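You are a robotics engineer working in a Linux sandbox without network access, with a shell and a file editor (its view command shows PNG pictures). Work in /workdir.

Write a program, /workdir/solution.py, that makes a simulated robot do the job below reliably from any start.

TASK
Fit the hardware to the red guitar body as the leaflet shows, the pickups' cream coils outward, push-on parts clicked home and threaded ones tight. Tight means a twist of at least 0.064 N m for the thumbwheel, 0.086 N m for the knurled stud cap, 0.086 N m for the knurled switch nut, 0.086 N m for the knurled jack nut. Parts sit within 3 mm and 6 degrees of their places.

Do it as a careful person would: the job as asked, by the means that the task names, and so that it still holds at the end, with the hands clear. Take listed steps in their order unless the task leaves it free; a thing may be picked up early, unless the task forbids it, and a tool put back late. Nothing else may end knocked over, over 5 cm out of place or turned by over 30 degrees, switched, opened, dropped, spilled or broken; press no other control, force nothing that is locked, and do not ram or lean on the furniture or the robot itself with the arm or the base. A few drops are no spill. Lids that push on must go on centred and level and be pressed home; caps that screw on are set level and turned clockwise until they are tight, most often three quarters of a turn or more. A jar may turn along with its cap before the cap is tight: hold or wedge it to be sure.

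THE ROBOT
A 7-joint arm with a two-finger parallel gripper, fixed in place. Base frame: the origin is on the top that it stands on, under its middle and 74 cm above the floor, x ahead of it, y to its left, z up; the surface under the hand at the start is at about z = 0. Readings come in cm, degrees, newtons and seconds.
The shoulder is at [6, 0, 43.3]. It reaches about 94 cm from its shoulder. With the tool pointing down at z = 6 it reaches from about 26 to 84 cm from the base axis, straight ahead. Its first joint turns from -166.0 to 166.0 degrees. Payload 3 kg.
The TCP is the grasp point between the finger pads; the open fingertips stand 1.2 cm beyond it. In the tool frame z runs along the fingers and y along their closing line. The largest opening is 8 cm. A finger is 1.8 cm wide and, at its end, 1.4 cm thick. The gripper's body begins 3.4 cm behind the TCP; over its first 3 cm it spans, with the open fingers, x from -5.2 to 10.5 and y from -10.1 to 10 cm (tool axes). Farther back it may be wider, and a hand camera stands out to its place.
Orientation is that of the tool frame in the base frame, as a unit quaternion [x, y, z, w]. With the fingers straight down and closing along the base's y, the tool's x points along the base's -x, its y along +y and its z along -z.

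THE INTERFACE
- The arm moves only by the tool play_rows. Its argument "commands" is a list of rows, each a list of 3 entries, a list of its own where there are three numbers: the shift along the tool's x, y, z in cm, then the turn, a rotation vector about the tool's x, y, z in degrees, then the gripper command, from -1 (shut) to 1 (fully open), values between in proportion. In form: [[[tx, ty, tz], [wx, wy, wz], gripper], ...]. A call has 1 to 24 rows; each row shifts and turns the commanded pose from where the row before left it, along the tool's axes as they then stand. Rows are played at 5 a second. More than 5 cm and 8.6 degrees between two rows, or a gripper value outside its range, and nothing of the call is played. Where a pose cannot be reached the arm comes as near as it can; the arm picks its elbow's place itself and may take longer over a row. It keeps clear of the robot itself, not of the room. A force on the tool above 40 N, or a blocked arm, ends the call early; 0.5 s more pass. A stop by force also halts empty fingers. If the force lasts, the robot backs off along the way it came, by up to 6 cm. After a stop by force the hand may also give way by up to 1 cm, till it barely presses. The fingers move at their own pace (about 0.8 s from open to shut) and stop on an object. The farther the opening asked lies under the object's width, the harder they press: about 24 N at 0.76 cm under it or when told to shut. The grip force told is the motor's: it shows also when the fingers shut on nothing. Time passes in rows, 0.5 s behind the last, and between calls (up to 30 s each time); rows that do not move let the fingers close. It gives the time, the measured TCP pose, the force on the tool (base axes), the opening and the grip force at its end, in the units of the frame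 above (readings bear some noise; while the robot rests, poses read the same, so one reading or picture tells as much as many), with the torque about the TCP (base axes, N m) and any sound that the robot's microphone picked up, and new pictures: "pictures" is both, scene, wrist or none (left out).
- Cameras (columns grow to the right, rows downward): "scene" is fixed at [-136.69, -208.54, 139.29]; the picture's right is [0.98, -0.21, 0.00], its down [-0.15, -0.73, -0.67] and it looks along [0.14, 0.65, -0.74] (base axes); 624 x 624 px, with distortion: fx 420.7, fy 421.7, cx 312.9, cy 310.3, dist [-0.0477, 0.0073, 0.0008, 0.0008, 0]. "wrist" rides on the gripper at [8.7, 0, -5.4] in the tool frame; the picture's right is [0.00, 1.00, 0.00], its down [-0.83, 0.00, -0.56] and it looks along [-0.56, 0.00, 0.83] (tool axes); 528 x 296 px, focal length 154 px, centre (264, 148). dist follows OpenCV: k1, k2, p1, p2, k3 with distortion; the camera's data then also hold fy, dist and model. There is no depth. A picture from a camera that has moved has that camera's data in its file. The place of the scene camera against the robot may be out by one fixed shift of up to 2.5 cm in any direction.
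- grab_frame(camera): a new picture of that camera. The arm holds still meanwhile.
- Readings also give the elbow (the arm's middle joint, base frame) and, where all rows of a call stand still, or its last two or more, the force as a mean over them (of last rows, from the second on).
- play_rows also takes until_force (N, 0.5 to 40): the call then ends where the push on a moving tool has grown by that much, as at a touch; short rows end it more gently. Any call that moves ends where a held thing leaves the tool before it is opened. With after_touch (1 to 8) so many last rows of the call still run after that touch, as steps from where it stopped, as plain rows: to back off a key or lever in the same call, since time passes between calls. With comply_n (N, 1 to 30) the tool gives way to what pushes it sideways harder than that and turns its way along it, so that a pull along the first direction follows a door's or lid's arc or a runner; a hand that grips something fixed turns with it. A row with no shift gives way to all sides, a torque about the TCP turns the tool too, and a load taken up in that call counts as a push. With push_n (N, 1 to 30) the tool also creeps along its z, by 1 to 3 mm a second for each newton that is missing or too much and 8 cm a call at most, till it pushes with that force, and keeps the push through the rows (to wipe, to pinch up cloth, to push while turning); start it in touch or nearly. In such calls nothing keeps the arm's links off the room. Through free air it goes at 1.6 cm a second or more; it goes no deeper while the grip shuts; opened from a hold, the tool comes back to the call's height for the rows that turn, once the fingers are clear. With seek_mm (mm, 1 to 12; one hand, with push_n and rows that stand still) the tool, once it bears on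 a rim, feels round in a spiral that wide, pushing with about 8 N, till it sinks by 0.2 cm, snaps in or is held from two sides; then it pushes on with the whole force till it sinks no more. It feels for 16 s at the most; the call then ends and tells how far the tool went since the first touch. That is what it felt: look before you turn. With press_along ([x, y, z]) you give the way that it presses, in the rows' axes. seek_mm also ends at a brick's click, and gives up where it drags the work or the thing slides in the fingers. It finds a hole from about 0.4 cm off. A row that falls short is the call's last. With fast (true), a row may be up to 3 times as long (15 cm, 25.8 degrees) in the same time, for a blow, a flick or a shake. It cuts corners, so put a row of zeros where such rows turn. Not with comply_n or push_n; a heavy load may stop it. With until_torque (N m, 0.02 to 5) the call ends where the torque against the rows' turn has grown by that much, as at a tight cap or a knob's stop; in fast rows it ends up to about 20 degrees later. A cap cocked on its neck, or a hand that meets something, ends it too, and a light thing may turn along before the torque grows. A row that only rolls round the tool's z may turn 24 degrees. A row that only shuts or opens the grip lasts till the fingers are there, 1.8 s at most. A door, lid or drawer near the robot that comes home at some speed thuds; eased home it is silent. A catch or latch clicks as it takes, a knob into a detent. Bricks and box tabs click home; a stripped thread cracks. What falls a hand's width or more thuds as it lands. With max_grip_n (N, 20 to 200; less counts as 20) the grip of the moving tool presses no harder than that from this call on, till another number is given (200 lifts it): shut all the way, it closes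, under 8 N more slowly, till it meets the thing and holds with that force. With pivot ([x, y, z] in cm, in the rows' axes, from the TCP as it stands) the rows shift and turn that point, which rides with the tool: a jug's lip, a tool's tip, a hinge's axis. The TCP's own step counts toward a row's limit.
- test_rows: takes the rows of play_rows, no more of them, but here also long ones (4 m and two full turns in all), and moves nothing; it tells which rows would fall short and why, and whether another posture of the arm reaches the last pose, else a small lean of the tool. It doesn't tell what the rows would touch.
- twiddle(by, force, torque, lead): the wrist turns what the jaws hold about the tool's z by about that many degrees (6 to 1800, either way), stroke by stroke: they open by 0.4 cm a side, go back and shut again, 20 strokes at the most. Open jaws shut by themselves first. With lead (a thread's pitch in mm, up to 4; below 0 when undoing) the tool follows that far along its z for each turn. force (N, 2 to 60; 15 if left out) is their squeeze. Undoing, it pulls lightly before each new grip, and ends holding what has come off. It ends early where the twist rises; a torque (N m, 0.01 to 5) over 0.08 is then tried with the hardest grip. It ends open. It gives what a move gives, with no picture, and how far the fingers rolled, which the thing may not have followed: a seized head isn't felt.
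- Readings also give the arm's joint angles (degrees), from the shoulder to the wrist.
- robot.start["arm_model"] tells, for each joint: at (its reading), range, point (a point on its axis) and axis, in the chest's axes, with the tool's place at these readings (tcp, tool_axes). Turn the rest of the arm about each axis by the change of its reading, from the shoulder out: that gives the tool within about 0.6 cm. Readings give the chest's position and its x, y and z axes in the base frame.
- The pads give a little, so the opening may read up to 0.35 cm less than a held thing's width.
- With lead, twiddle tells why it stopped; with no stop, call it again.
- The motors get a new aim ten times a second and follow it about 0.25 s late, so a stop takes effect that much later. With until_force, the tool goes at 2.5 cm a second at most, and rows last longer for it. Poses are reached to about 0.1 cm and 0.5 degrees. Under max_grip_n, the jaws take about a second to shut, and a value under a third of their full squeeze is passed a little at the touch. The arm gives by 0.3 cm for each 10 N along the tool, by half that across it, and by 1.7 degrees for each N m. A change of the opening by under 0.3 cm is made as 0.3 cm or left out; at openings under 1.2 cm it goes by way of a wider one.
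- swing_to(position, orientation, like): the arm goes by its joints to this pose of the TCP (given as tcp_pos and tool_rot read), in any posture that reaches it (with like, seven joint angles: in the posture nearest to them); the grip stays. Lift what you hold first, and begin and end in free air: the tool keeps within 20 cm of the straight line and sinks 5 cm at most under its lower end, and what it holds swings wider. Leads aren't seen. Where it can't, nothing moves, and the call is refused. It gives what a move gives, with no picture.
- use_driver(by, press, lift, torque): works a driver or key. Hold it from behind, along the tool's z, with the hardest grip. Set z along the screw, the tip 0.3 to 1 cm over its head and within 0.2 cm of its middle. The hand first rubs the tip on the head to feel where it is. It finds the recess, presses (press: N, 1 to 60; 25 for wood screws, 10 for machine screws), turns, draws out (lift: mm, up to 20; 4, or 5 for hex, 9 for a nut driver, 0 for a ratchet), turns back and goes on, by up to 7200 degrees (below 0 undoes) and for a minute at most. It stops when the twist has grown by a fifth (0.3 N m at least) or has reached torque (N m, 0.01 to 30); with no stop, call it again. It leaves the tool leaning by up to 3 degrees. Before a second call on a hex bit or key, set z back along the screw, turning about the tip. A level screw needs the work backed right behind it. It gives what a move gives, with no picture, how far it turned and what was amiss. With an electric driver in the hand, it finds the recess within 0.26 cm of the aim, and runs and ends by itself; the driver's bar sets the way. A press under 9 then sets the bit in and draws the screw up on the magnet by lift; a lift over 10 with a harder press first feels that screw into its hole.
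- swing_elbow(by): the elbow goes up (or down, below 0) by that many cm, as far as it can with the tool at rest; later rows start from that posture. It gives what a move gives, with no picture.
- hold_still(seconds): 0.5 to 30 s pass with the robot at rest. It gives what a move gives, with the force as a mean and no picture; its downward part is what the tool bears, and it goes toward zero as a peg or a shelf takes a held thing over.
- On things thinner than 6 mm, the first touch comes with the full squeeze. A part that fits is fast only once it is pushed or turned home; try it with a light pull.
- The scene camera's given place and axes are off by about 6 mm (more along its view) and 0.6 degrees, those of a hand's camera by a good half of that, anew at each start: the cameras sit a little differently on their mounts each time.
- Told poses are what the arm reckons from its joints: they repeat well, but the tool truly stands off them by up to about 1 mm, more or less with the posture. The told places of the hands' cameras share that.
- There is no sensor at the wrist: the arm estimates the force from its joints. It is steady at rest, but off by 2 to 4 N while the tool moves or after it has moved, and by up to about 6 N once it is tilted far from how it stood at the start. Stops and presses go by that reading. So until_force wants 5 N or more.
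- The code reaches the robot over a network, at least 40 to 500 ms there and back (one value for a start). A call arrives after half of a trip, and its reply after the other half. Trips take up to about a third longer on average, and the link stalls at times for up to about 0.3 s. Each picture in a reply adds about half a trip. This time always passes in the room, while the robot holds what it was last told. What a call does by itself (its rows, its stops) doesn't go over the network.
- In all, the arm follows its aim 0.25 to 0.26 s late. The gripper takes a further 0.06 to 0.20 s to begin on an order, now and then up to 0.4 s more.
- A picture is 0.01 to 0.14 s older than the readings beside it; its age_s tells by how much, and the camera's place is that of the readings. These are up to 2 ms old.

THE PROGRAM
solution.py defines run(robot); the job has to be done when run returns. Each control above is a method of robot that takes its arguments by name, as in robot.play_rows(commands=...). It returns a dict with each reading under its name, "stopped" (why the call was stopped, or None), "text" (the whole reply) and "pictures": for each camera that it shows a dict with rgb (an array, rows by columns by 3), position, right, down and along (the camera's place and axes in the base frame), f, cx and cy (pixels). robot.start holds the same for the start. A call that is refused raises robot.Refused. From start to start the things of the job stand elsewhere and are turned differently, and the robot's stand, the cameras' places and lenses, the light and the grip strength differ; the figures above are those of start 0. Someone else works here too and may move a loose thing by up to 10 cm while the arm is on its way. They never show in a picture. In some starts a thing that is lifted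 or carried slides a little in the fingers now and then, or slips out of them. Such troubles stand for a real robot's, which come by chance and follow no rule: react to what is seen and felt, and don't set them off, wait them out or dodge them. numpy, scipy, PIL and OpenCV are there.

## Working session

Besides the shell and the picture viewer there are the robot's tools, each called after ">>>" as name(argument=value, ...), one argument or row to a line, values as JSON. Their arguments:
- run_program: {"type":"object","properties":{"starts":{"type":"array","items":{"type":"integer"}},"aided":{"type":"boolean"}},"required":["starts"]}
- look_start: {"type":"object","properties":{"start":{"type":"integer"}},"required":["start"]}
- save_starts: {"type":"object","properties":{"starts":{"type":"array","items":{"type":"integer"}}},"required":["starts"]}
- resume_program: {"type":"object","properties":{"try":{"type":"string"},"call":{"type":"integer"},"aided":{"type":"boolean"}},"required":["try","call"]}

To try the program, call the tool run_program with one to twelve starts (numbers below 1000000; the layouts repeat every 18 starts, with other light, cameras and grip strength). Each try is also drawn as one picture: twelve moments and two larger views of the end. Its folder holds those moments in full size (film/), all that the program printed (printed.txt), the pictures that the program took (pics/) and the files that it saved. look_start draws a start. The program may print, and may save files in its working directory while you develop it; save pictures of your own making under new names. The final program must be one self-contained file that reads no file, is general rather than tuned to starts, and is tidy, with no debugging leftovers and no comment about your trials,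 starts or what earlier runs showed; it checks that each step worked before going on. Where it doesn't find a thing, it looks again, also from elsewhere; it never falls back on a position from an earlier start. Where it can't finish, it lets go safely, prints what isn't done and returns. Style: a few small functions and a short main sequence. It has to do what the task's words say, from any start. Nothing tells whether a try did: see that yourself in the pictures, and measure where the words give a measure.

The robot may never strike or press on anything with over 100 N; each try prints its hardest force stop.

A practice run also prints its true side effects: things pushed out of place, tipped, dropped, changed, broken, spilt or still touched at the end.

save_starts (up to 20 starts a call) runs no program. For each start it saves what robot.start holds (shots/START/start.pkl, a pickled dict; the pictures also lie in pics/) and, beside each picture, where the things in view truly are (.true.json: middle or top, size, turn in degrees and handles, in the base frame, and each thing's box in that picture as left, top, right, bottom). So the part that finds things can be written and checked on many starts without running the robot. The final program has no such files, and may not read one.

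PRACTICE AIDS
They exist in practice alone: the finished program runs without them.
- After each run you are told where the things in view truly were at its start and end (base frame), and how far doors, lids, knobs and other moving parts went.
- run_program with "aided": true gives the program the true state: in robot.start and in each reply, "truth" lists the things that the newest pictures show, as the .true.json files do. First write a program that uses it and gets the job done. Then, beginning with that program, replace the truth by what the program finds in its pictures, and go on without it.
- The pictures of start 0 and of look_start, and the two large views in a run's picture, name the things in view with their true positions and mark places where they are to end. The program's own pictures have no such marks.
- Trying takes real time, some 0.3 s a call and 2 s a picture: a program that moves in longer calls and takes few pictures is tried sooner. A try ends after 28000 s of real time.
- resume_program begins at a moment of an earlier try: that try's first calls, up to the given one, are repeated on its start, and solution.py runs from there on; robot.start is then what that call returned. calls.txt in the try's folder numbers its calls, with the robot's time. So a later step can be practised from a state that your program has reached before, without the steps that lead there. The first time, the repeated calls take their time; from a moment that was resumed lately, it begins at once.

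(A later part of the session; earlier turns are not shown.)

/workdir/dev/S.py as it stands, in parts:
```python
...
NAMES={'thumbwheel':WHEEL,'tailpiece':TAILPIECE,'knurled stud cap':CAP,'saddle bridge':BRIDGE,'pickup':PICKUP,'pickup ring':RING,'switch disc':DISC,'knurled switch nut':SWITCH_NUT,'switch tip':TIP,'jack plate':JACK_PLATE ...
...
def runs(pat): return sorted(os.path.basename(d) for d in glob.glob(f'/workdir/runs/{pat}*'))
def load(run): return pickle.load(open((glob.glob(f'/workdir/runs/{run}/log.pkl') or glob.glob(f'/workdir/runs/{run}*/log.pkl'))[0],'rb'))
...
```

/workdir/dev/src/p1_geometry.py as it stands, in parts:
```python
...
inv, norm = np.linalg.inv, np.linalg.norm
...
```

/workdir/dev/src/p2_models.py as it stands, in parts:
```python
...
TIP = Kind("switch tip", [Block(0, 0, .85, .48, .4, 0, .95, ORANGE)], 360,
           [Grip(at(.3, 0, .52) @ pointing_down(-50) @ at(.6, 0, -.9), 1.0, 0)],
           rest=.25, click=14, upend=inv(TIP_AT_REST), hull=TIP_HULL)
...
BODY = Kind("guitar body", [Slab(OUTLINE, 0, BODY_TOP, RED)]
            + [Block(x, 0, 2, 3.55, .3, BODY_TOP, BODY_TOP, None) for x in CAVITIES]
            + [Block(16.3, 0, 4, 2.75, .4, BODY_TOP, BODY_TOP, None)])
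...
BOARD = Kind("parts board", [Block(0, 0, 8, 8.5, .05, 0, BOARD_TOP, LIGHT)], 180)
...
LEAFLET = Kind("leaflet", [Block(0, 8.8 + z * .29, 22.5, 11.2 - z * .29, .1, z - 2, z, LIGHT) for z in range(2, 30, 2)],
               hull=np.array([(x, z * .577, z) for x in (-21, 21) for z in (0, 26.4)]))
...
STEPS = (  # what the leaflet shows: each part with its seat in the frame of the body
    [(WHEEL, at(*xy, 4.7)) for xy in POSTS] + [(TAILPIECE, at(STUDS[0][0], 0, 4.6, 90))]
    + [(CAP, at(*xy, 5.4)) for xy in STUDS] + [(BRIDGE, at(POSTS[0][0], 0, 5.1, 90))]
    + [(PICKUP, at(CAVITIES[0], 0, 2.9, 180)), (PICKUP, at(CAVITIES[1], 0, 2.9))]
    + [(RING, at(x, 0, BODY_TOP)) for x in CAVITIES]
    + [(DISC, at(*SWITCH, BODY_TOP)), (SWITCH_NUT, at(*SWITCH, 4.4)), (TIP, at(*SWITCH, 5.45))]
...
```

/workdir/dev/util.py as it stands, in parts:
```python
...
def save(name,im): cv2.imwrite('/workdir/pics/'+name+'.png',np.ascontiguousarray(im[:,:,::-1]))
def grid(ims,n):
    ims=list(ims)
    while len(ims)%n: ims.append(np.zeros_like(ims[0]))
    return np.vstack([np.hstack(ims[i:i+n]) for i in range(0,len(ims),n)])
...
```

>>> run_program(
  starts=[24,18,21,25,27,32],
  aided=true,
)

```text
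start 24: the program ran to its end; ended at 1683 s after 755 calls; force stops 1, the hardest at 40 N; side effects: none; picture: runs/039_start24/film.png
truly, at the start (base frame, cm): guitar body middle [32.3, -8.4, 3.2], turned -91.0 degrees; pickup middle [20.8, -36.4, 1.2], turned -92.0 degrees; pickup middle [22.3, -48.1, 1.2], turned -111.0 degrees; control plate middle [52.1, 25.6, 1.8], turned -90.0 degrees; switch disc middle [46.1, 29.1, 1.8], turned -90.0 degrees; jack plate middle [46.1, 21.1, 1.8], turned -90.0 degrees; pickup ring middle [43.4, -45.2, 2.1], turned 5.0 degrees; pickup ring middle [49.3, -44.7, 2.1], turned 5.0 degrees; tone knob middle [29.8, -48.4, 0.7], turned -143.0 degrees; volume knob middle [16.8, -55.1, 0.7], turned -11.0 degrees; knurled switch nut middle [37.2, -41.8, 2.0], turned -85.0 degrees; knurled jack nut middle [40.6, 20.6, 2.0], turned -90.0 degrees; parts board middle [43.8, -45.2, 1.1], turned -85.0 degrees
truly, at the end (base frame, cm): guitar body middle [29.9, -10.1, 3.2], turned -116.0 degrees; pickup middle [20.8, -36.4, 1.2], turned -92.0 degrees; pickup middle [22.3, -48.1, 1.2], turned -111.0 degrees; tailpiece middle [34.5, -0.5, 5.3], turned -26.0 degrees; control plate middle [52.1, 25.6, 1.8], turned -90.0 degrees; switch disc middle [46.1, 29.1, 1.8], turned -90.0 degrees; jack plate middle [46.1, 21.1, 1.8], turned -90.0 degrees; pickup ring middle [43.4, -45.2, 2.1], turned 5.0 degrees; pickup ring middle [49.3, -44.7, 2.1], turned 5.0 degrees; thumbwheel middle [35.9, -6.3, 4.9], turned 94.0 degrees; knurled stud cap middle [38.2, -2.3, 6.0], turned 2.0 degrees; thumbwheel middle [29.2, -3.1, 4.9], turned 79.0 degrees; volume knob middle [3.5, -24.8, 0.7], turned -118.0 degrees; tone knob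 middle [29.8, -48.4, 0.7], turned -143.0 degrees; volume knob middle [16.8, -55.1, 0.7], turned -11.0 degrees; tone knob middle [11.2, -53.2, 0.7], turned 29.0 degrees
One viewpoint is left out: the robot refused a move (it found no way there; nothing moved).
At the stud cap: the stud cap is not where it was.
At the stud cap: the stud cap is not in sight.
At the stud cap: the stud cap is not in sight.
At the stud cap: the stud cap is not in sight.
At the stud cap: the stud cap is not in sight.
At the stud cap: the stud cap is not in sight.
Not fitted: stud cap, bridge, pickup, pickup, pickup ring, pickup ring, switch disc, switch nut, switch tip, jack plate, jack nut, control plate, cream knob, black knob, cream knob, black knob.

start 18: the program ran to its end; ended at 2253 s after 1098 calls; force stops 1, the hardest at 40 N; side effects: none; picture: runs/039_start18/film.png
truly, at the start (base frame, cm): guitar body middle [32.0, 33.2, 3.2], turned -95.0 degrees; pickup middle [28.3, -2.9, 1.2], turned -110.0 degrees; pickup middle [29.5, -12.9, 1.2], turned -145.0 degrees; tailpiece middle [6.0, 60.5, 0.7], turned -7.0 degrees; saddle bridge middle [16.4, 66.8, 0.7], turned 35.0 degrees; control plate middle [48.4, 67.4, 1.8], turned -83.0 degrees; switch disc middle [42.0, 70.1, 1.8], turned -83.0 degrees; jack plate middle [43.0, 62.2, 1.8], turned -83.0 degrees; pickup ring middle [49.9, -1.0, 2.1], turned 6.0 degrees; pickup ring middle [55.7, -0.3, 2.1], turned 6.0 degrees; knurled stud cap middle [23.1, 71.6, 0.6], turned -128.0 degrees; knurled stud cap middle [14.7, 59.6, 0.6], turned -50.0 degrees; volume knob middle [22.9, 8.5, 0.7], turned -77.0 degrees; tone knob middle [19.8, 2.5, 0.7], turned -55.0 degrees; volume knob middle [20.0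, -23.7, 0.7], turned 53.0 degrees; tone knob middle [11.5, -15.9, 0.7], turned 137.0 degrees
truly, at the end (base frame, cm): guitar body middle [31.9, 33.1, 3.2], turned -95.0 degrees; pickup middle [31.2, 24.6, 4.1], turned -95.0 degrees; pickup middle [32.0, 34.6, 4.1], turned 85.0 degrees; tailpiece middle [32.8, 43.6, 5.3], turned -5.0 degrees; saddle bridge middle [32.4, 39.1, 5.8], turned -5.0 degrees; control plate middle [21.8, 42.7, 4.3], turned -86.0 degrees; switch disc middle [40.6, 17.3, 4.3], turned 29.0 degrees; jack plate middle [39.8, 49.3, 4.3], turned -95.0 degrees; pickup ring middle [31.2, 24.5, 4.6], turned 85.0 degrees; pickup ring middle [32.0, 34.6, 4.6], turned 85.0 degrees; thumbwheel middle [28.7, 39.3, 4.9], turned -88.0 degrees; knurled stud cap middle [28.7, 43.9, 6.0], turned -172.0 degrees; knurled stud cap middle [36.8, 43.3, 6.0], turned -90.0 degrees; volume knob middle [22.2, 36.7, 5.3], turned -142.0 degrees; tone knob middle [21.5, 48.7, 5.3], turned -44.0 degrees; volume knob middle [21.7, 44.7, 5.3], turned -71.0 degrees
All the hardware is fitted.

start 21: the program ran to its end; ended at 1303 s after 677 calls; force stops 1, the hardest at 40 N; side effects: none; picture: runs/039_start21/film.png
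truly, at the start (base frame, cm): guitar body middle [29.8, -0.1, 3.2], turned -93.0 degrees; pickup middle [-1.7, -28.6, 1.2], turned 41.0 degrees; pickup middle [23.5, -36.2, 1.2], turned 91.0 degrees; saddle bridge middle [25.6, 26.8, 0.7], turned -6.0 degrees; control plate middle [50.5, 37.0, 1.8], turned -91.0 degrees; switch disc middle [44.6, 40.7, 1.8], turned -91.0 degrees; jack plate middle [44.4, 32.7, 1.8], turned -91.0 degrees; pickup ring middle [37.6, -33.5, 2.1], turned 0.0 degrees; pickup ring middle [43.5, -33.5, 2.1], turned 0.0 degrees; thumbwheel middle [39.1, 42.3, 1.9], turned -91.0 degrees; thumbwheel middle [39.0, 37.3, 1.9], turned -91.0 degrees; knurled jack nut middle [38.9, 32.3, 2.0], turned -91.0 degrees; parts board middle [45.0, 37.2, 1.1], turned -91.0 degrees
truly, at the end (base frame, cm): guitar body middle [27.9, 3.1, 3.2], turned -115.0 degrees; pickup middle [24.4, -4.8, 4.1], turned -114.0 degrees; pickup middle [28.6, 4.5, 4.1], turned 66.0 degrees; tailpiece middle [32.3, 12.7, 5.3], turned 155.0 degrees; saddle bridge middle [30.4, 8.6, 5.8], turned -25.0 degrees; control plate middle [50.5, 37.0, 1.8], turned -91.0 degrees; switch disc middle [44.6, 40.7, 1.8], turned -91.0 degrees; jack plate middle [44.4, 32.7, 1.8], turned -91.0 degrees; pickup ring middle [24.3, -4.7, 4.7], turned 66.0 degrees; pickup ring middle [28.6, 4.5, 4.6], turned 65.0 degrees; knurled stud cap middle [28.6, 14.4, 6.0], turned -64.0 degrees; thumbwheel middle [27.1, 10.1, 4.9], turned -27.0 degrees; knurled stud cap middle [36.1, 11.0, 6.0], turned -62.0 degrees; volume knob middle [23.1, -29.6, 0.7], turned -30.0 degrees; tone knob middle [10.0, -45.5, 0.7], turned 80.0 degrees; volume knob middle [23.9, -43.0, 0.7], turned 25.0 degrees
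At the pickup ring: the hand has no room to press the pickup ring.
At the pickup ring: the hand has no room to press the pickup ring.
At the pickup ring: the hand has no room to press the pickup ring.
At the pickup ring: the hand has no room to press the pickup ring.
At the pickup ring: the hand has no room to press the pickup ring.
At the pickup ring: the hand has no room to press the pickup ring.
Not fitted: pickup ring, switch disc, switch nut, switch tip, jack plate, jack nut, control plate, cream knob, black knob, cream knob, black knob.

start 25: the program ran to its end; ended at 2227 s after 1140 calls; force stops 0; side effects: none; picture: runs/039_start25/film.png
truly, at the start (base frame, cm): guitar body middle [37.7, -7.5, 3.2], turned -135.0 degrees; pickup middle [7.2, -46.9, 1.2], turned -155.0 degrees; pickup middle [-1.0, -24.0, 1.2], turned -127.0 degrees; tailpiece middle [49.9, 26.0, 0.7], turned 128.0 degrees; saddle bridge middle [63.5, 27.3, 0.7], turned -22.0 degrees; control plate middle [76.1, 1.4, 1.8], turned -157.0 degrees; switch disc middle [77.0, 8.3, 1.8], turned -157.0 degrees; jack plate middle [69.7, 5.2, 1.8], turned -157.0 degrees; pickup ring middle [24.5, -45.2, 2.1], turned -40.0 degrees; pickup ring middle [29.0, -49.0, 2.1], turned -40.0 degrees; knurled stud cap middle [66.0, 19.7, 0.6], turned 123.0 degrees; knurled stud cap middle [40.3, 28.2, 0.6], turned 109.0 degrees; leaflet middle [57.2, -29.0, 13.3], turned -138.0 degrees; parts board middle [24.8, -45.5, 1.1], turned -130.0 degrees
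truly, at the end (base frame, cm): guitar body middle [37.7, -7.5, 3.2], turned -135.0 degrees; pickup middle [38.7, -6.4, 4.1], turned 46.0 degrees; pickup middle [31.7, -13.7, 4.1], turned -134.0 degrees; tailpiece middle [45.2, 0.0, 5.3], turned -45.0 degrees; saddle bridge middle [41.8, -3.3, 5.8], turned 135.0 degrees; control plate middle [36.2, 6.3, 4.3], turned 53.0 degrees; jack plate middle [54.2, -0.3, 4.3], turned -135.0 degrees; pickup ring middle [31.6, -13.6, 4.6], turned 46.0 degrees; pickup ring middle [38.8, -6.4, 4.6], turned 46.0 degrees; knurled stud cap middle [48.0, -2.9, 6.0], turned 21.0 degrees; knurled stud cap middle [42.2, 2.9, 6.0], turned 106.0 degrees; volume knob middle [32.6, 1.5, 5.3], turned -67.0 degrees; tone knob middle [35.0, 4.7, 5.3], turned -70.0 degrees; volume knob middle [37.4, 7.9, 5.3], turned 68.0 degrees; tone knob middle [39.7, 11.1, 5.3], turned -11.0 degrees; knurled jack nut middle [54.2, -0.2, 4.7], turned -170.0 degrees
All the hardware is fitted.

start 27: the program ran to its end; ended at 2572 s after 1450 calls; force stops 1, the hardest at 40 N; side effects: none; picture: runs/039_start27/film.png
truly, at the start (base frame, cm): guitar body middle [31.0, 18.4, 3.2], turned -92.0 degrees; pickup middle [17.2, -10.8, 1.2], turned -95.0 degrees; pickup middle [23.5, -18.3, 1.2], turned -87.0 degrees; tailpiece middle [17.6, 49.0, 0.7], turned 18.0 degrees; control plate middle [44.2, 57.1, 1.8], turned -64.0 degrees; switch disc middle [37.2, 57.6, 1.8], turned -64.0 degrees; jack plate middle [40.8, 50.4, 1.8], turned -64.0 degrees; pickup ring middle [37.2, -21.1, 2.1], turned 1.0 degrees; pickup ring middle [43.1, -21.1, 2.1], turned 1.0 degrees; thumbwheel middle [31.7, 56.5, 1.9], turned -64.0 degrees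; thumbwheel middle [33.9, 52.0, 1.9], turned -64.0 degrees; tone knob middle [26.7, -8.3, 0.7], turned -114.0 degrees; knurled switch nut middle [31.4, -17.2, 2.0], turned -89.0 degrees; parts board middle [39.2, 54.7, 1.1], turned -64.0 degrees
truly, at the end (base frame, cm): guitar body middle [30.8, 18.2, 3.2], turned -87.0 degrees; pickup middle [31.3, 9.7, 4.1], turned -87.0 degrees; pickup middle [30.7, 19.9, 4.1], turned 93.0 degrees; tailpiece middle [30.2, 28.8, 5.3], turned 3.0 degrees; saddle bridge middle [30.5, 24.3, 5.8], turned -177.0 degrees; control plate middle [19.6, 26.5, 4.3], turned 101.0 degrees; jack plate middle [36.6, 35.4, 4.3], turned -88.0 degrees; pickup ring middle [31.2, 9.6, 4.6], turned 93.0 degrees; pickup ring middle [30.7, 19.8, 4.6], turned 93.0 degrees; knurled stud cap middle [34.3, 29.0, 6.0], turned -14.0 degrees; thumbwheel middle [26.8, 24.0, 4.9], turned 15.0 degrees; knurled stud cap middle [26.1, 28.6, 6.0], turned -158.0 degrees; volume knob middle [20.7, 20.6, 5.3], turned -165.0 degrees; tone knob middle [19.9, 24.5, 5.3], turned -165.0 degrees; volume knob middle [19.2, 28.4, 5.3], turned 96.0 degrees; tone knob middle [18.4, 32.3, 5.3], turned -8.0 degrees
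At the bridge: the bridge is out of reach.
At the bridge: the bridge is not where it was.
At the switch tip: the switch tip slipped out of the fingers.
All the hardware is fitted.

start 32: the program ran to its end; ended at 2872 s after 1553 calls; force stops 0; side effects: none; picture: runs/039_start32/film.png
truly, at the start (base frame, cm): guitar body middle [39.1, -5.6, 3.2], turned -133.0 degrees; pickup middle [6.1, -18.3, 1.2], turned 144.0 degrees; pickup middle [-10.9, -16.3, 1.2], turned -44.0 degrees; tailpiece middle [59.6, 27.0, 0.7], turned 169.0 degrees; saddle bridge middle [40.3, 27.9, 0.7], turned -15.0 degrees; control plate middle [70.0, 8.5, 1.8], turned -135.0 degrees; switch disc middle [68.2, 15.2, 1.8], turned -135.0 degrees; jack plate middle [62.6, 9.5, 1.8], turned -135.0 degrees; pickup ring middle [21.1, -32.7, 2.1], turned -47.0 degrees; pickup ring middle [25.1, -37.0, 2.1], turned -47.0 degrees; thumbwheel middle [65.4, 20.1, 1.9], turned -135.0 degrees; knurled stud cap middle [49.5, 28.7, 0.6], turned -33.0 degrees; thumbwheel middle [61.9, 16.6, 1.9], turned -135.0 degrees; knurled stud cap middle [43.7, 37.3, 0.6], turned 21.0 degrees; knurled jack nut middle [58.3, 13.1, 2.0], turned -135.0 degrees; parts board middle [66.1, 12.4, 1.1], turned -135.0 degrees
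truly, at the end (base frame, cm): guitar body middle [38.7, -5.7, 3.2], turned -133.0 degrees; pickup middle [39.9, -4.5, 4.1], turned 46.0 degrees; pickup middle [32.8, -12.0, 4.1], turned -133.0 degrees; tailpiece middle [46.0, 2.0, 5.3], turned -44.0 degrees; saddle bridge middle [42.8, -1.3, 5.8], turned 137.0 degrees; control plate middle [69.9, 8.5, 1.8], turned -135.0 degrees; jack plate middle [62.5, 9.6, 1.8], turned -135.0 degrees; pickup ring middle [32.8, -11.9, 4.6], turned 46.0 degrees; pickup ring middle [39.8, -4.5, 4.6], turned 46.0 degrees; knurled stud cap middle [43.0, 4.8, 6.0], turned -79.0 degrees; knurled stud cap middle [49.0, -0.8, 6.0], turned -36.0 degrees; volume knob middle [8.3, -28.3, 0.7], turned 167.0 degrees; tone knob middle [4.7, -46.4, 0.7], turned 35.0 degrees; volume knob middle [3.0, -30.1, 0.7], turned -11.0 degrees; tone knob middle [19.1, -47.4, 0.7], turned -95.0 degrees; knurled jack nut middle [58.3, 13.1, 2.0], turned -135.0 degrees
At the pickup: something is in the way of the fingers.
At the switch tip: the guitar body is not where it was.
At the switch tip: the guitar body is not where it was.
At the switch tip: the switch tip slipped out of the fingers.
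At the switch tip: the switch tip does not click home.
At the switch tip: the switch tip is not in sight.
At the switch tip: the switch tip is not in sight.
Not fitted: switch tip, jack plate, jack nut, control plate, cream knob, black knob, cream knob, black knob.
```

```bash
cd /workdir/runs; grep -h "EMPTY True\|EMPTY trouble\|check False" 039_*/dbg.txt | sort | uniq -c; for d in 039_start24 039_start18 039_start21 039_start27; do echo "## $d"; awk '/^==== step/{s=$0} /passed its limit/{print s}' $d/dbg.txt; grep -B5 -A2 "passed its limit" $d/dbg.txt | cut -c1-200; done
```

```text
## 039_start24
==== step 4 stud cap call 340 real 1019
  . 351 t902.3 play_rows 12 {'until_force': 8} [ 32.38 -11.85   4.58] F [0.7, 0.0, -0.4] w 7.6 g 0.1 q [ -50   36    8  146 -118    6 -103]  
  . 352 t904.2 play_rows 3 {'max_grip_n': 200} [ 32.37 -11.88   4.55] F [2.0, -1.7, -1.0] w 6.16 g 32.8 q [ -50   36    8  146 -118    6 -103]  
  . 353 t909.5 play_rows 22  [ 28.25 -13.41   4.54] F [3.1, 1.9, -1.6] w 6.54 g 32.9 q [ -65   36   14  150 -126   10  -82]  
  . 354 t915.2 play_rows 24  [ 28.26 -13.2    4.53] F [3.0, 4.0, -1.6] w 6.42 g 33.0 q [ -65   36   14  150 -126   10  -80]  
  . 355 t921.0 play_rows 24  [ 28.25 -13.2    4.51] F [4.6, 6.0, -1.8] w 6.31 g 33.5 q [ -66   37   15  150 -125   10  -81]  
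  . 356 t925.1 play_rows 24  [ 28.33 -13.15   4.45] F [-0.7, -2.3, 0.9] w 6.23 g 33.3 q [ -65   37   15  150 -126   11  -81] stopped in row 16: the force on the tool passed its limit at 40 N (the read
  . 357 t930.8 play_rows 24  [ 28.41 -12.82   4.41] F [4.4, 4.4, -4.9] w 6.16 g 32.7 q [ -65   37   15  150 -125   11  -80]  stops so far: 1, the hardest at 40 N
  . 358 t933.0 play_rows 3 {'max_grip_n': 200} [ 28.38 -12.86   4.41] F [0.7, -1.2, -1.7] w 7.94 g 0.0 q [ -65   37   15  150 -126   11  -80]  stops so far: 1, the hardest at 40 N
## 039_start18
==== step 8 pickup ring call 494 real 1310
body [-0.01  0.01] -0.03 [ 0.02 -0.02  0.03] support 0.77
  . 522 t1129.2 play_rows 1  [35.95 34.43  8.75] F [1.1, 0.1, 3.2] w 0.78 g 36.7 q [ 47  30   1 141  -2   8 -35]  
  . 523 t1130.1 play_rows 1  [35.96 34.43  8.75] F [0.6, 0.3, 2.9] w 0.78 g 37.2 q [ 47  30   1 141  -2   8 -34]  
  . 524 t1133.9 play_rows 16 {'until_force': 6} [35.98 34.45  6.68] F [0.9, -1.0, 1.6] w 0.78 g 36.9 q [ 48  34   0 139  -2   5 -34] stopped in row 15: the force on the tool changed by as much as was 
touch pickup ring True True [0.03 0.02 0.29]
  . 525 t1136.8 play_rows 3 {'push_n': 9, 'seek_mm': 3} [35.85 34.24  6.42] F [2.1, -0.4, 2.7] w 0.78 g 36.8 q [ 48  34   0 139  -3   5 -33] stopped in row 3: the force on the tool passed its limit at
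sought [-0.1  -0.19  0.03]
  . 526 t1138.3 play_rows 3 {'max_grip_n': 200} [35.85 34.24  6.42] F [1.7, 0.0, 2.1] w 1.97 g 0.0 q [ 48  34   0 139  -3   5 -33]  stops so far: 1, the hardest at 40 N
## 039_start21
==== step 6 pickup call 467 real 1253
body to go [-2.99 -2.04] -21.883101348981725
  . 476 t1013.4 play_rows 1  [29.64 -3.73  9.01] F [0.6, -0.4, 1.4] w 7.59 g 0.1 q [ -18   26   -2  151 -145   -2  -51]  
  . 477 t1016.4 play_rows 12 {'until_force': 8} [29.6  -3.69  4.61] F [1.5, -1.5, 3.3] w 7.59 g 0.1 q [ -26   35    4  148 -145    5  -54]  
  . 478 t1018.1 play_rows 3 {'max_grip_n': 200} [29.61 -3.69  4.62] F [2.0, -2.3, 3.0] w 6.16 g 37.0 q [ -26   35    4  148 -145    5  -54]  
  . 479 t1022.5 play_rows 19  [26.39 -0.28  4.51] F [1.5, -4.7, 1.7] w 6.32 g 37.2 q [ -36   36   14  155 -141   14  -38]  
  . 480 t1026.8 play_rows 24  [26.68  0.38  4.53] F [0.8, -4.2, 2.2] w 6.21 g 37.0 q [ -35   36   15  155 -140   14  -37] stopped in row 19: the force on the tool passed its limit at 40 N (the reading
  . 481 t1032.3 play_rows 24  [26.78  0.66  4.47] F [6.2, 7.6, 1.9] w 6.14 g 36.5 q [ -35   36   15  155 -139   14  -37]  stops so far: 1, the hardest at 40 N
  . 482 t1034.5 play_rows 3 {'max_grip_n': 200} [26.76  0.63  4.46] F [1.6, -0.2, 2.1] w 7.96 g 0.0 q [ -35   36   15  155 -139   14  -37]  stops so far: 1, the hardest at 40 N
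## 039_start27
==== step 15 control plate call 1233 real 2650
held 3 [ 0.02 -0.01  0.02] [-0.    0.17 -0.01] support 0.65 | off [0.   0.04] foot 0.04 yaw 0.1 tilt 0
body [0.02 0.06] -0.01 [ 0.03 -0.    0.01] support 0.68
  . 1260 t2289.4 play_rows 1  [19.42 26.48  8.27] F [-0.2, -1.0, 0.4] w 3.33 g 35.7 q [  35   27    9  153 -100    4 -136]  
  . 1261 t2290.2 play_rows 1  [19.53 26.51  8.24] F [-0.2, -1.3, -0.1] w 3.33 g 36.3 q [  35   28    9  153  -99    4 -137]  
  . 1262 t2290.9 play_rows 1  [19.45 26.5   8.19] F [-0.5, -0.7, -0.4] w 3.33 g 36.0 q [  35   28    9  153 -101    4 -136]  
  . 1263 t2295.4 play_rows 19 {'until_force': 6} [19.48 26.53  5.45] F [1.0, -1.0, 0.6] w 3.33 g 36.2 q [  32   35   12  148 -111    7 -126] stopped in row 19: the force on the tool passed its limit a
touch control plate True True [0.01 0.04 0.02]
  . 1264 t2296.8 play_rows 3 {'max_grip_n': 200} [19.48 26.52  5.45] F [0.8, -1.2, 1.0] w 4.53 g 0.1 q [  32   35   12  148 -111    7 -126]  stops so far: 1, the hardest at 40 N
```

```bash
cd /workdir/runs; awk '/^==== step 4/{c++} c==1' 039_start24/dbg.txt | grep -v "^  \. [0-9]" | cut -c1-220 | head -50; awk '/^==== step 4/{c++} c==2' 039_start24/dbg.txt | grep -v "^  \. " | grep -v "^$" | cut -c1-200 | head -30
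```

```text
==== step 4 stud cap call 340 real 1019
  . pic 48
body [ 0.03 -0.05] 0.04 [-0.05  0.02 -0.  ] support 0.84
seated stud cap [ 0.04  0.15 -0.42] 0.0 support 0.32 like 0.33 | off [-8.18  0.02] foot 0.00 yaw 0.0 tilt 0
EMPTY False
  . pic 49
body [0.03 0.04] -0.02 [-0.07  0.    0.01] support 0.66
body to go [ 2.04 -2.53] -26.013689317523873
  . pic 50
body [ 0.18 -0.18] -0.03 [-0.03  0.01  0.07] support 0.7
body to go [ 0.65 -0.02] -0.8901659806248792
  . pic 51
body [ 0.01 -0.02] -0.02 [-0.03  0.   -0.05] support 0.72
body to go [ 0.35 -0.03] -0.7281254704768724
  . pic 52
again stud cap 1 0.36 support 0.06 moved [-0.11  0.09  0.  ] 
  . pic 53
  . REFUSED swing_to {'position': [20.657117980289783, 24.809749913453267, 16.000000000000032], 'like': [-42.87519664233669, 40.99733017793613, 76.74151508848577, 165.93846787427114, -86.64549111426541, 39.76451035139513
  . REFUSED swing_to {'position': [20.657117980289783, 24.809749913453267, 16.000000000000032], 'like': [-42.87519664233669, 40.99733017793613, 76.74151508848577, 165.93846787427114, -86.64549111426541, 39.76451035139513
  . REFUSED swing_to {'position': [20.657117980289783, 24.809749913453267, 16.000000000000032], 'like': [-42.87519664233669, 40.99733017793613, 76.74151508848577, 165.93846787427114, -86.64549111426541, 39.76451035139513
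  . REFUSED swing_to {'position': [20.434088189752543, 24.212401056149627, 14.537627734229961], 'like': [-35.48759832116835, 37.24866508896807, 71.22075754424289, 164.21923393713558, -80.3727455571327, 37.93225517569756,
  . REFUSED swing_to {'position': [20.551777660119505, 23.983824582915073, 13.951647726678818], 'like': [-31.793799160584175, 35.374332544484034, 68.46037877212144, 163.3596169685678, -77.23637277856635, 37.0161275878487
  . pic 54
  . pic 55
  . pic 56
again stud cap 4 0.35 support 0.05 moved [-0.11 -0.09  0.  ] 
aslant 0.07 support 0.07 [15.49 15.91  1.01] [-0.02  0.02  1.  ] 
TROUBLE the stud cap is not where it was
==== step 4 stud cap call 409 real 1157
body [-0.02 -0.03] 0.03 [-0.05  0.01 -0.07] support 0.81
seated stud cap [-0.01  0.15 -0.4 ] 0.0 support 0.27 like 0.33 | off [-7.35  3.51] foot 0.00 yaw 0.0 tilt 0
found control plate [52.08 25.64  1.7 ] 0.67  
found pickup ring [ 43.25 -45.14   1.7 ] 0.56  
found pickup ring [ 49.25 -44.74   1.7 ] 0.55  
found pickup [ 22.35 -48.     0.  ] 0.41  
found pickup [ 20.75 -36.2    0.  ] 0.39  
found bridge [14.47 37.    0.  ] 0.56  
found switch disc [45.88 29.04  1.7 ] 0.70  
found jack plate [46.04 21.2   1.7 ] 0.76  
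found switch nut [ 37.34 -41.85   1.7 ] 0.46  
found switch tip [ 41.32 -54.2    0.  ] 0.29  
found jack nut [40.55 20.51  1.7 ] 0.36  
found cream knob [ 29.77 -48.4    0.  ] 0.61  
found black knob [ 16.77 -55.2    0.  ] 0.39  
found cream knob [ 11.17 -53.2    0.  ] 0.46  
found black knob [  3.57 -24.8    0.  ] 0.41 
survey [-0.27  0.09  0.55  0.05  0.35 -0.1 ] 19 15 body [ 29.91 -10.  ] -115.8 boards [array([46.5 , 25.56]), array([ 43.68, -45.13])]
TROUBLE the stud cap is not in sight
```

```bash
cd /workdir/dev; cat > t22.py <<'E'
from S import *
L=load('039_start24')
for i,l in enumerate(L[:75]):
    for t in l['truth']:
        if t['name']=='knurled stud cap' and t['centre'][2]<3 and t['centre'][0]<24: print(i,l['step'],l['by'],t['centre'],t.get('tilt'))
ims=[cv2.resize(L[i]['pic']['rgb'],None,fx=1.3,fy=1.3) for i in (52,53,54,55)]
save('a',grid(ims,2))
E
python t22.py; grep "found stud cap" ../runs/039_start24/dbg.txt | head -3
```

```text
1 0 ['do_step', 'survey', 'look_round'] [15.3, 16.0, 0.6] 0
2 0 ['do_step', 'survey', 'look_round'] [15.3, 16.0, 0.6] 0
21 0 ['run', 'do_step', 'calibrate'] [15.3, 16.0, 0.6] 0
26 0 ['do_step', 'tighten', 'over_seat'] [15.3, 16.0, 0.6] 0
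33 1 ['do_step', 'tighten', 'over_seat'] [15.3, 16.0, 0.6] 0
35 2 ['run', 'dbg_step', 'is_seated'] [15.3, 16.0, 0.6] 0
36 2 ['do_step', 'fetch', 'approach'] [15.3, 16.0, 0.6] 0
37 2 ['do_step', 'fetch', 'approach'] [15.3, 16.0, 0.6] 0
38 2 ['do_step', 'fetch', 'take'] [15.3, 16.0, 0.6] 0
39 2 ['do_step', 'place', 'aim'] [15.3, 16.0, 0.6] 0
40 2 ['run', 'do_step', 'is_seated'] [15.3, 16.0, 0.6] 0
41 3 ['run', 'dbg_step', 'is_seated'] [15.3, 16.0, 0.6] 0
42 3 ['do_step', 'fetch', 'approach'] [15.3, 16.0, 0.6] 0
43 3 ['do_step', 'fetch', 'approach'] [15.3, 16.0, 0.6] 0
44 3 ['do_step', 'fetch', 'take'] [15.3, 16.0, 0.6] 0
45 3 ['do_step', 'place', 'aim'] [15.3, 16.0, 0.6] 0
46 3 ['do_step', 'tighten', 'over_seat'] [15.3, 16.0, 0.6] 0
47 3 ['run', 'do_step', 'is_seated'] [15.3, 16.0, 0.6] 0
48 4 ['run', 'dbg_step', 'is_seated'] [15.3, 16.0, 0.6] 0
54 4 ['approach', 'inspect', 'look_round'] [9.4, 19.6, 0.6] 0
55 4 ['approach', 'inspect', 'look_round'] [9.4, 19.6, 0.6] 0
58 4 ['do_step', 'survey', 'look_round'] [9.4, 19.6, 0.6] 0
59 4 ['do_step', 'survey', 'look_round'] [9.4, 19.6, 0.6] 0
found stud cap [25.37 17.    0.  ] 0.71  
found stud cap [15.57 16.2   0.  ] 0.20  
```

View /workdir/pics/a.png

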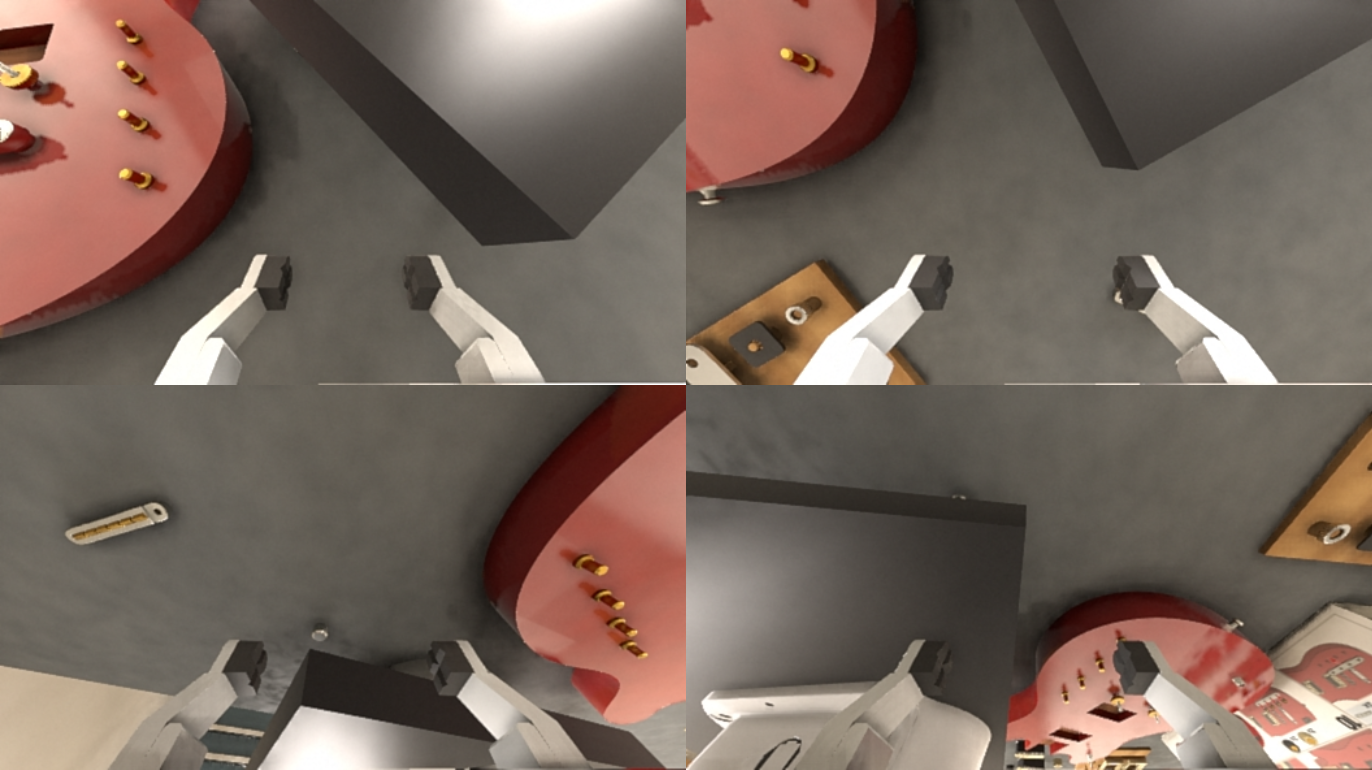

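```bash
cd /workdir/dev; cat > t23.py <<'E'
from S import *
import sys
# moves of loose parts that lay on the table and were not in the hand
for r in [r for p in sys.argv[1:] for r in runs(p)]:
    try: L=load(r)
    except Exception: continue
    known={};out=[]
    for i,l in enumerate(L):
        for t in l['truth']:
            k=NAMES.get(t['name'])
            if k is None or k in(BOARD,LEAFLET,BODY): continue
            c=np.array(t['centre']);ks=known.setdefault(k,[])
            n=sum(kk is k for kk,_ in STEPS)
            if any(norm(c-x)<.6 for x in ks): continue
            held=norm(c-l['tcp'])<7 and l['load']
            if held: continue
            if len(ks)>=n and c[2]<3.9 or (t.get('tilt') or 0)>12 and k is not TIP: out.append(f"{k.name}@step{l['step']}({STEPS[min(l['step'],19)][0].name}) {c} tilt {t.get('tilt')} from {min(ks,key=lambda x:norm(x-c)) if ks else ''}")
            ks.append(c)
    print(r,'; '.join(out))
E
python t23.py 035 036 038 039 | cut -c1-600
```

```text
035_start1 pickup@step6(pickup) [13.  41.1  1.2] tilt 0 from [ 17.7 -16.1   1.2]; pickup@step7(pickup) [ 25.  -31.1   1.2] tilt 0 from [ 18.8 -27.7   1.2]; black knob@step19(black knob) [19.8 16.2  5.7] tilt 41 from [19.1 23.7  5.3]
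035_start10 stud cap@step4(stud cap) [54.8 47.   0.6] tilt 0 from [62.3 34.4  0.6]; cream knob@step18(cream knob) [41.3 18.6  5.4] tilt 90 from [19.5 25.8  5.3]
035_start11 switch tip@step12(switch tip) [ 16.1 -33.6   0.5] tilt 85 from [ 12.2 -20.9   0.5]; control plate@step15(control plate) [37.5 45.7  1.2] tilt 8 from [44.7 53.8  1.8]; cream knob@step16(cream knob) [22.2 30.7  5.7] tilt 42 from [  5.2 -19.7   0.7]; black knob@step16(cream knob) [15.9 41.1  0.7] tilt 0 from [19.6 -9.8  0.7]
035_start12 pickup@step6(pickup) [ 24.8 -37.1   1.2] tilt 0 from [ 20.2 -38.3   1.2]; switch tip@step12(switch tip) [ 19.  -36.9   0.5] tilt 85 from [ 14.7 -26.8   0.5]; cream knob@step18(cream knob) [  3.9 -31.1   0.7] tilt 0 from [  6.4 -25.    0.7]; black knob@step19(black knob) [22.6 17.8  5.6] tilt 90 from [21.8 23.9  5.3]
035_start13 bridge@step5(bridge) [ 9.6 35.6  0.7] tilt 0 from [-0.8 36.2  0.7]; pickup@step6(pickup) [ 25.1 -40.    1.2] tilt 0 from [ 29.1 -37.9   1.2]; switch tip@step12(switch tip) [ 28.  -36.9   0.5] tilt 85 from [ 32.9 -30.9   0.5]; black knob@step17(black knob) [18.9 41.   0.7] tilt 0 from [ -2.6 -15.9   0.7]
035_start15 stud cap@step3(stud cap) [63.4 57.6  0.6] tilt 0 from [57.1 49.8  0.6]; bridge@step5(bridge) [18.  36.5  0.7] tilt 0 from [ 7.8 39.4  0.7]; pickup@step7(pickup) [  4.1 -42.9   1.2] tilt 0 from [ 22.4 -27.6   1.2]; switch tip@step12(switch tip) [ 22.  -28.    0.5] tilt 85 from [ 25.8 -14.9   0.5]
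035_start17 pickup@step7(pickup) [ 13.  -40.    1.2] tilt 0 from [ 23.2 -14.6   1.2]
035_start2 switch tip@step12(switch tip) [ 24.9 -36.9   0.5] tilt 85 from [ 24.9 -31.9   0.5]; cream knob@step16(cream knob) [16.  40.9  0.7] tilt 0 from [ 26.4 -16.8   0.7]
035_start4 
035_start5 pickup@step7(pickup) [ 55.1 -49.    1.2] tilt 0 from [ 57.6 -35.3   1.2]
035_start6 
035_start8 pickup@step6(pickup) [-11.  -43.    1.2] tilt 0 from [ -5.  -47.8   1.2]; switch tip@step12(switch tip) [ -8.1 -40.    0.5] tilt 85 from [  0.9 -52.    0.5]
036_start12 
038_start1 pickup@step7(pickup) [ 25.  -31.2   1.2] tilt 0 from [ 18.8 -27.7   1.2]; black knob@step17(black knob) [ 30.5 -38.4   0.7] tilt 0 from [ 27.8 -43.2   0.7]
038_start10 stud cap@step4(stud cap) [51.9 49.9  0.6] tilt 0 from [62.3 34.4  0.6]
038_start11 black knob@step19(black knob) [ 34.1 -31.3   0.7] tilt 0 from [ 28.8 -35.8   0.7]; black knob@step19(black knob) [ 27.1 -29.    0.7] tilt 0 from [ 28.8 -35.8   0.7]
038_start12 switch tip@step12(switch tip) [ 19.  -37.    0.5] tilt 85 from [ 14.7 -26.8   0.5]; switch tip@step12(switch tip) [ 28.  -33.9   0.5] tilt 85 from [ 19.  -37.    0.5]; cream knob@step18(cream knob) [  3.9 -31.    0.7] tilt 0 from [  6.4 -25.    0.7]
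038_start4 
038_start6 
039_start18 switch tip@step12(switch tip) [ 43.1 -18.9   0.5] tilt 85 from [43.1  0.3  1.3]
039_start21 tailpiece@step2(tailpiece) [ 4.  44.   0.7] tilt 0 from [ 3.1 30.   0.7]
039_start24 stud cap@step4(stud cap) [ 9.4 19.6  0.6] tilt 0 from [15.3 16.   0.6]
039_start25 stud cap@step3(stud cap) [72.7 21.5  0.6] tilt 0 from [66.  19.7  0.6]
039_start27 pickup@step7(pickup) [ 19.  -40.1   1.2] tilt 0 from [ 23.5 -18.3   1.2]; switch tip@step12(switch tip) [ 22.  -31.    0.5] tilt 85 from [ 20.9 -28.2   0.5]; switch tip@step12(switch tip) [ 19.6 -37.8   0.5] tilt 85 from [ 22.  -31.    0.5]
039_start32 pickup@step6(pickup) [ -5.  -40.    1.2] tilt 0 from [  6.1 -18.3   1.2]; pickup@step7(pickup) [-17.  -33.9   1.2] tilt 0 from [ -5.  -40.    1.2]; switch tip@step12(switch tip) [ -1.4 -39.9   0.5] tilt 86 from [ 17.  -41.7   0.5]; switch tip@step12(switch tip) [ -2.1 -40.    0.5] tilt 85 from [ -1.4 -39.9   0.5]; switch tip@step12(switch tip) [ 18.8 -38.1   1.3] tilt 85 from [ 17.  -41.7   0.5]; switch tip@step12(switch tip) [ 20.9 -40.6   1.3] tilt 85 from [ 18.8 -38.1   1.3]
```

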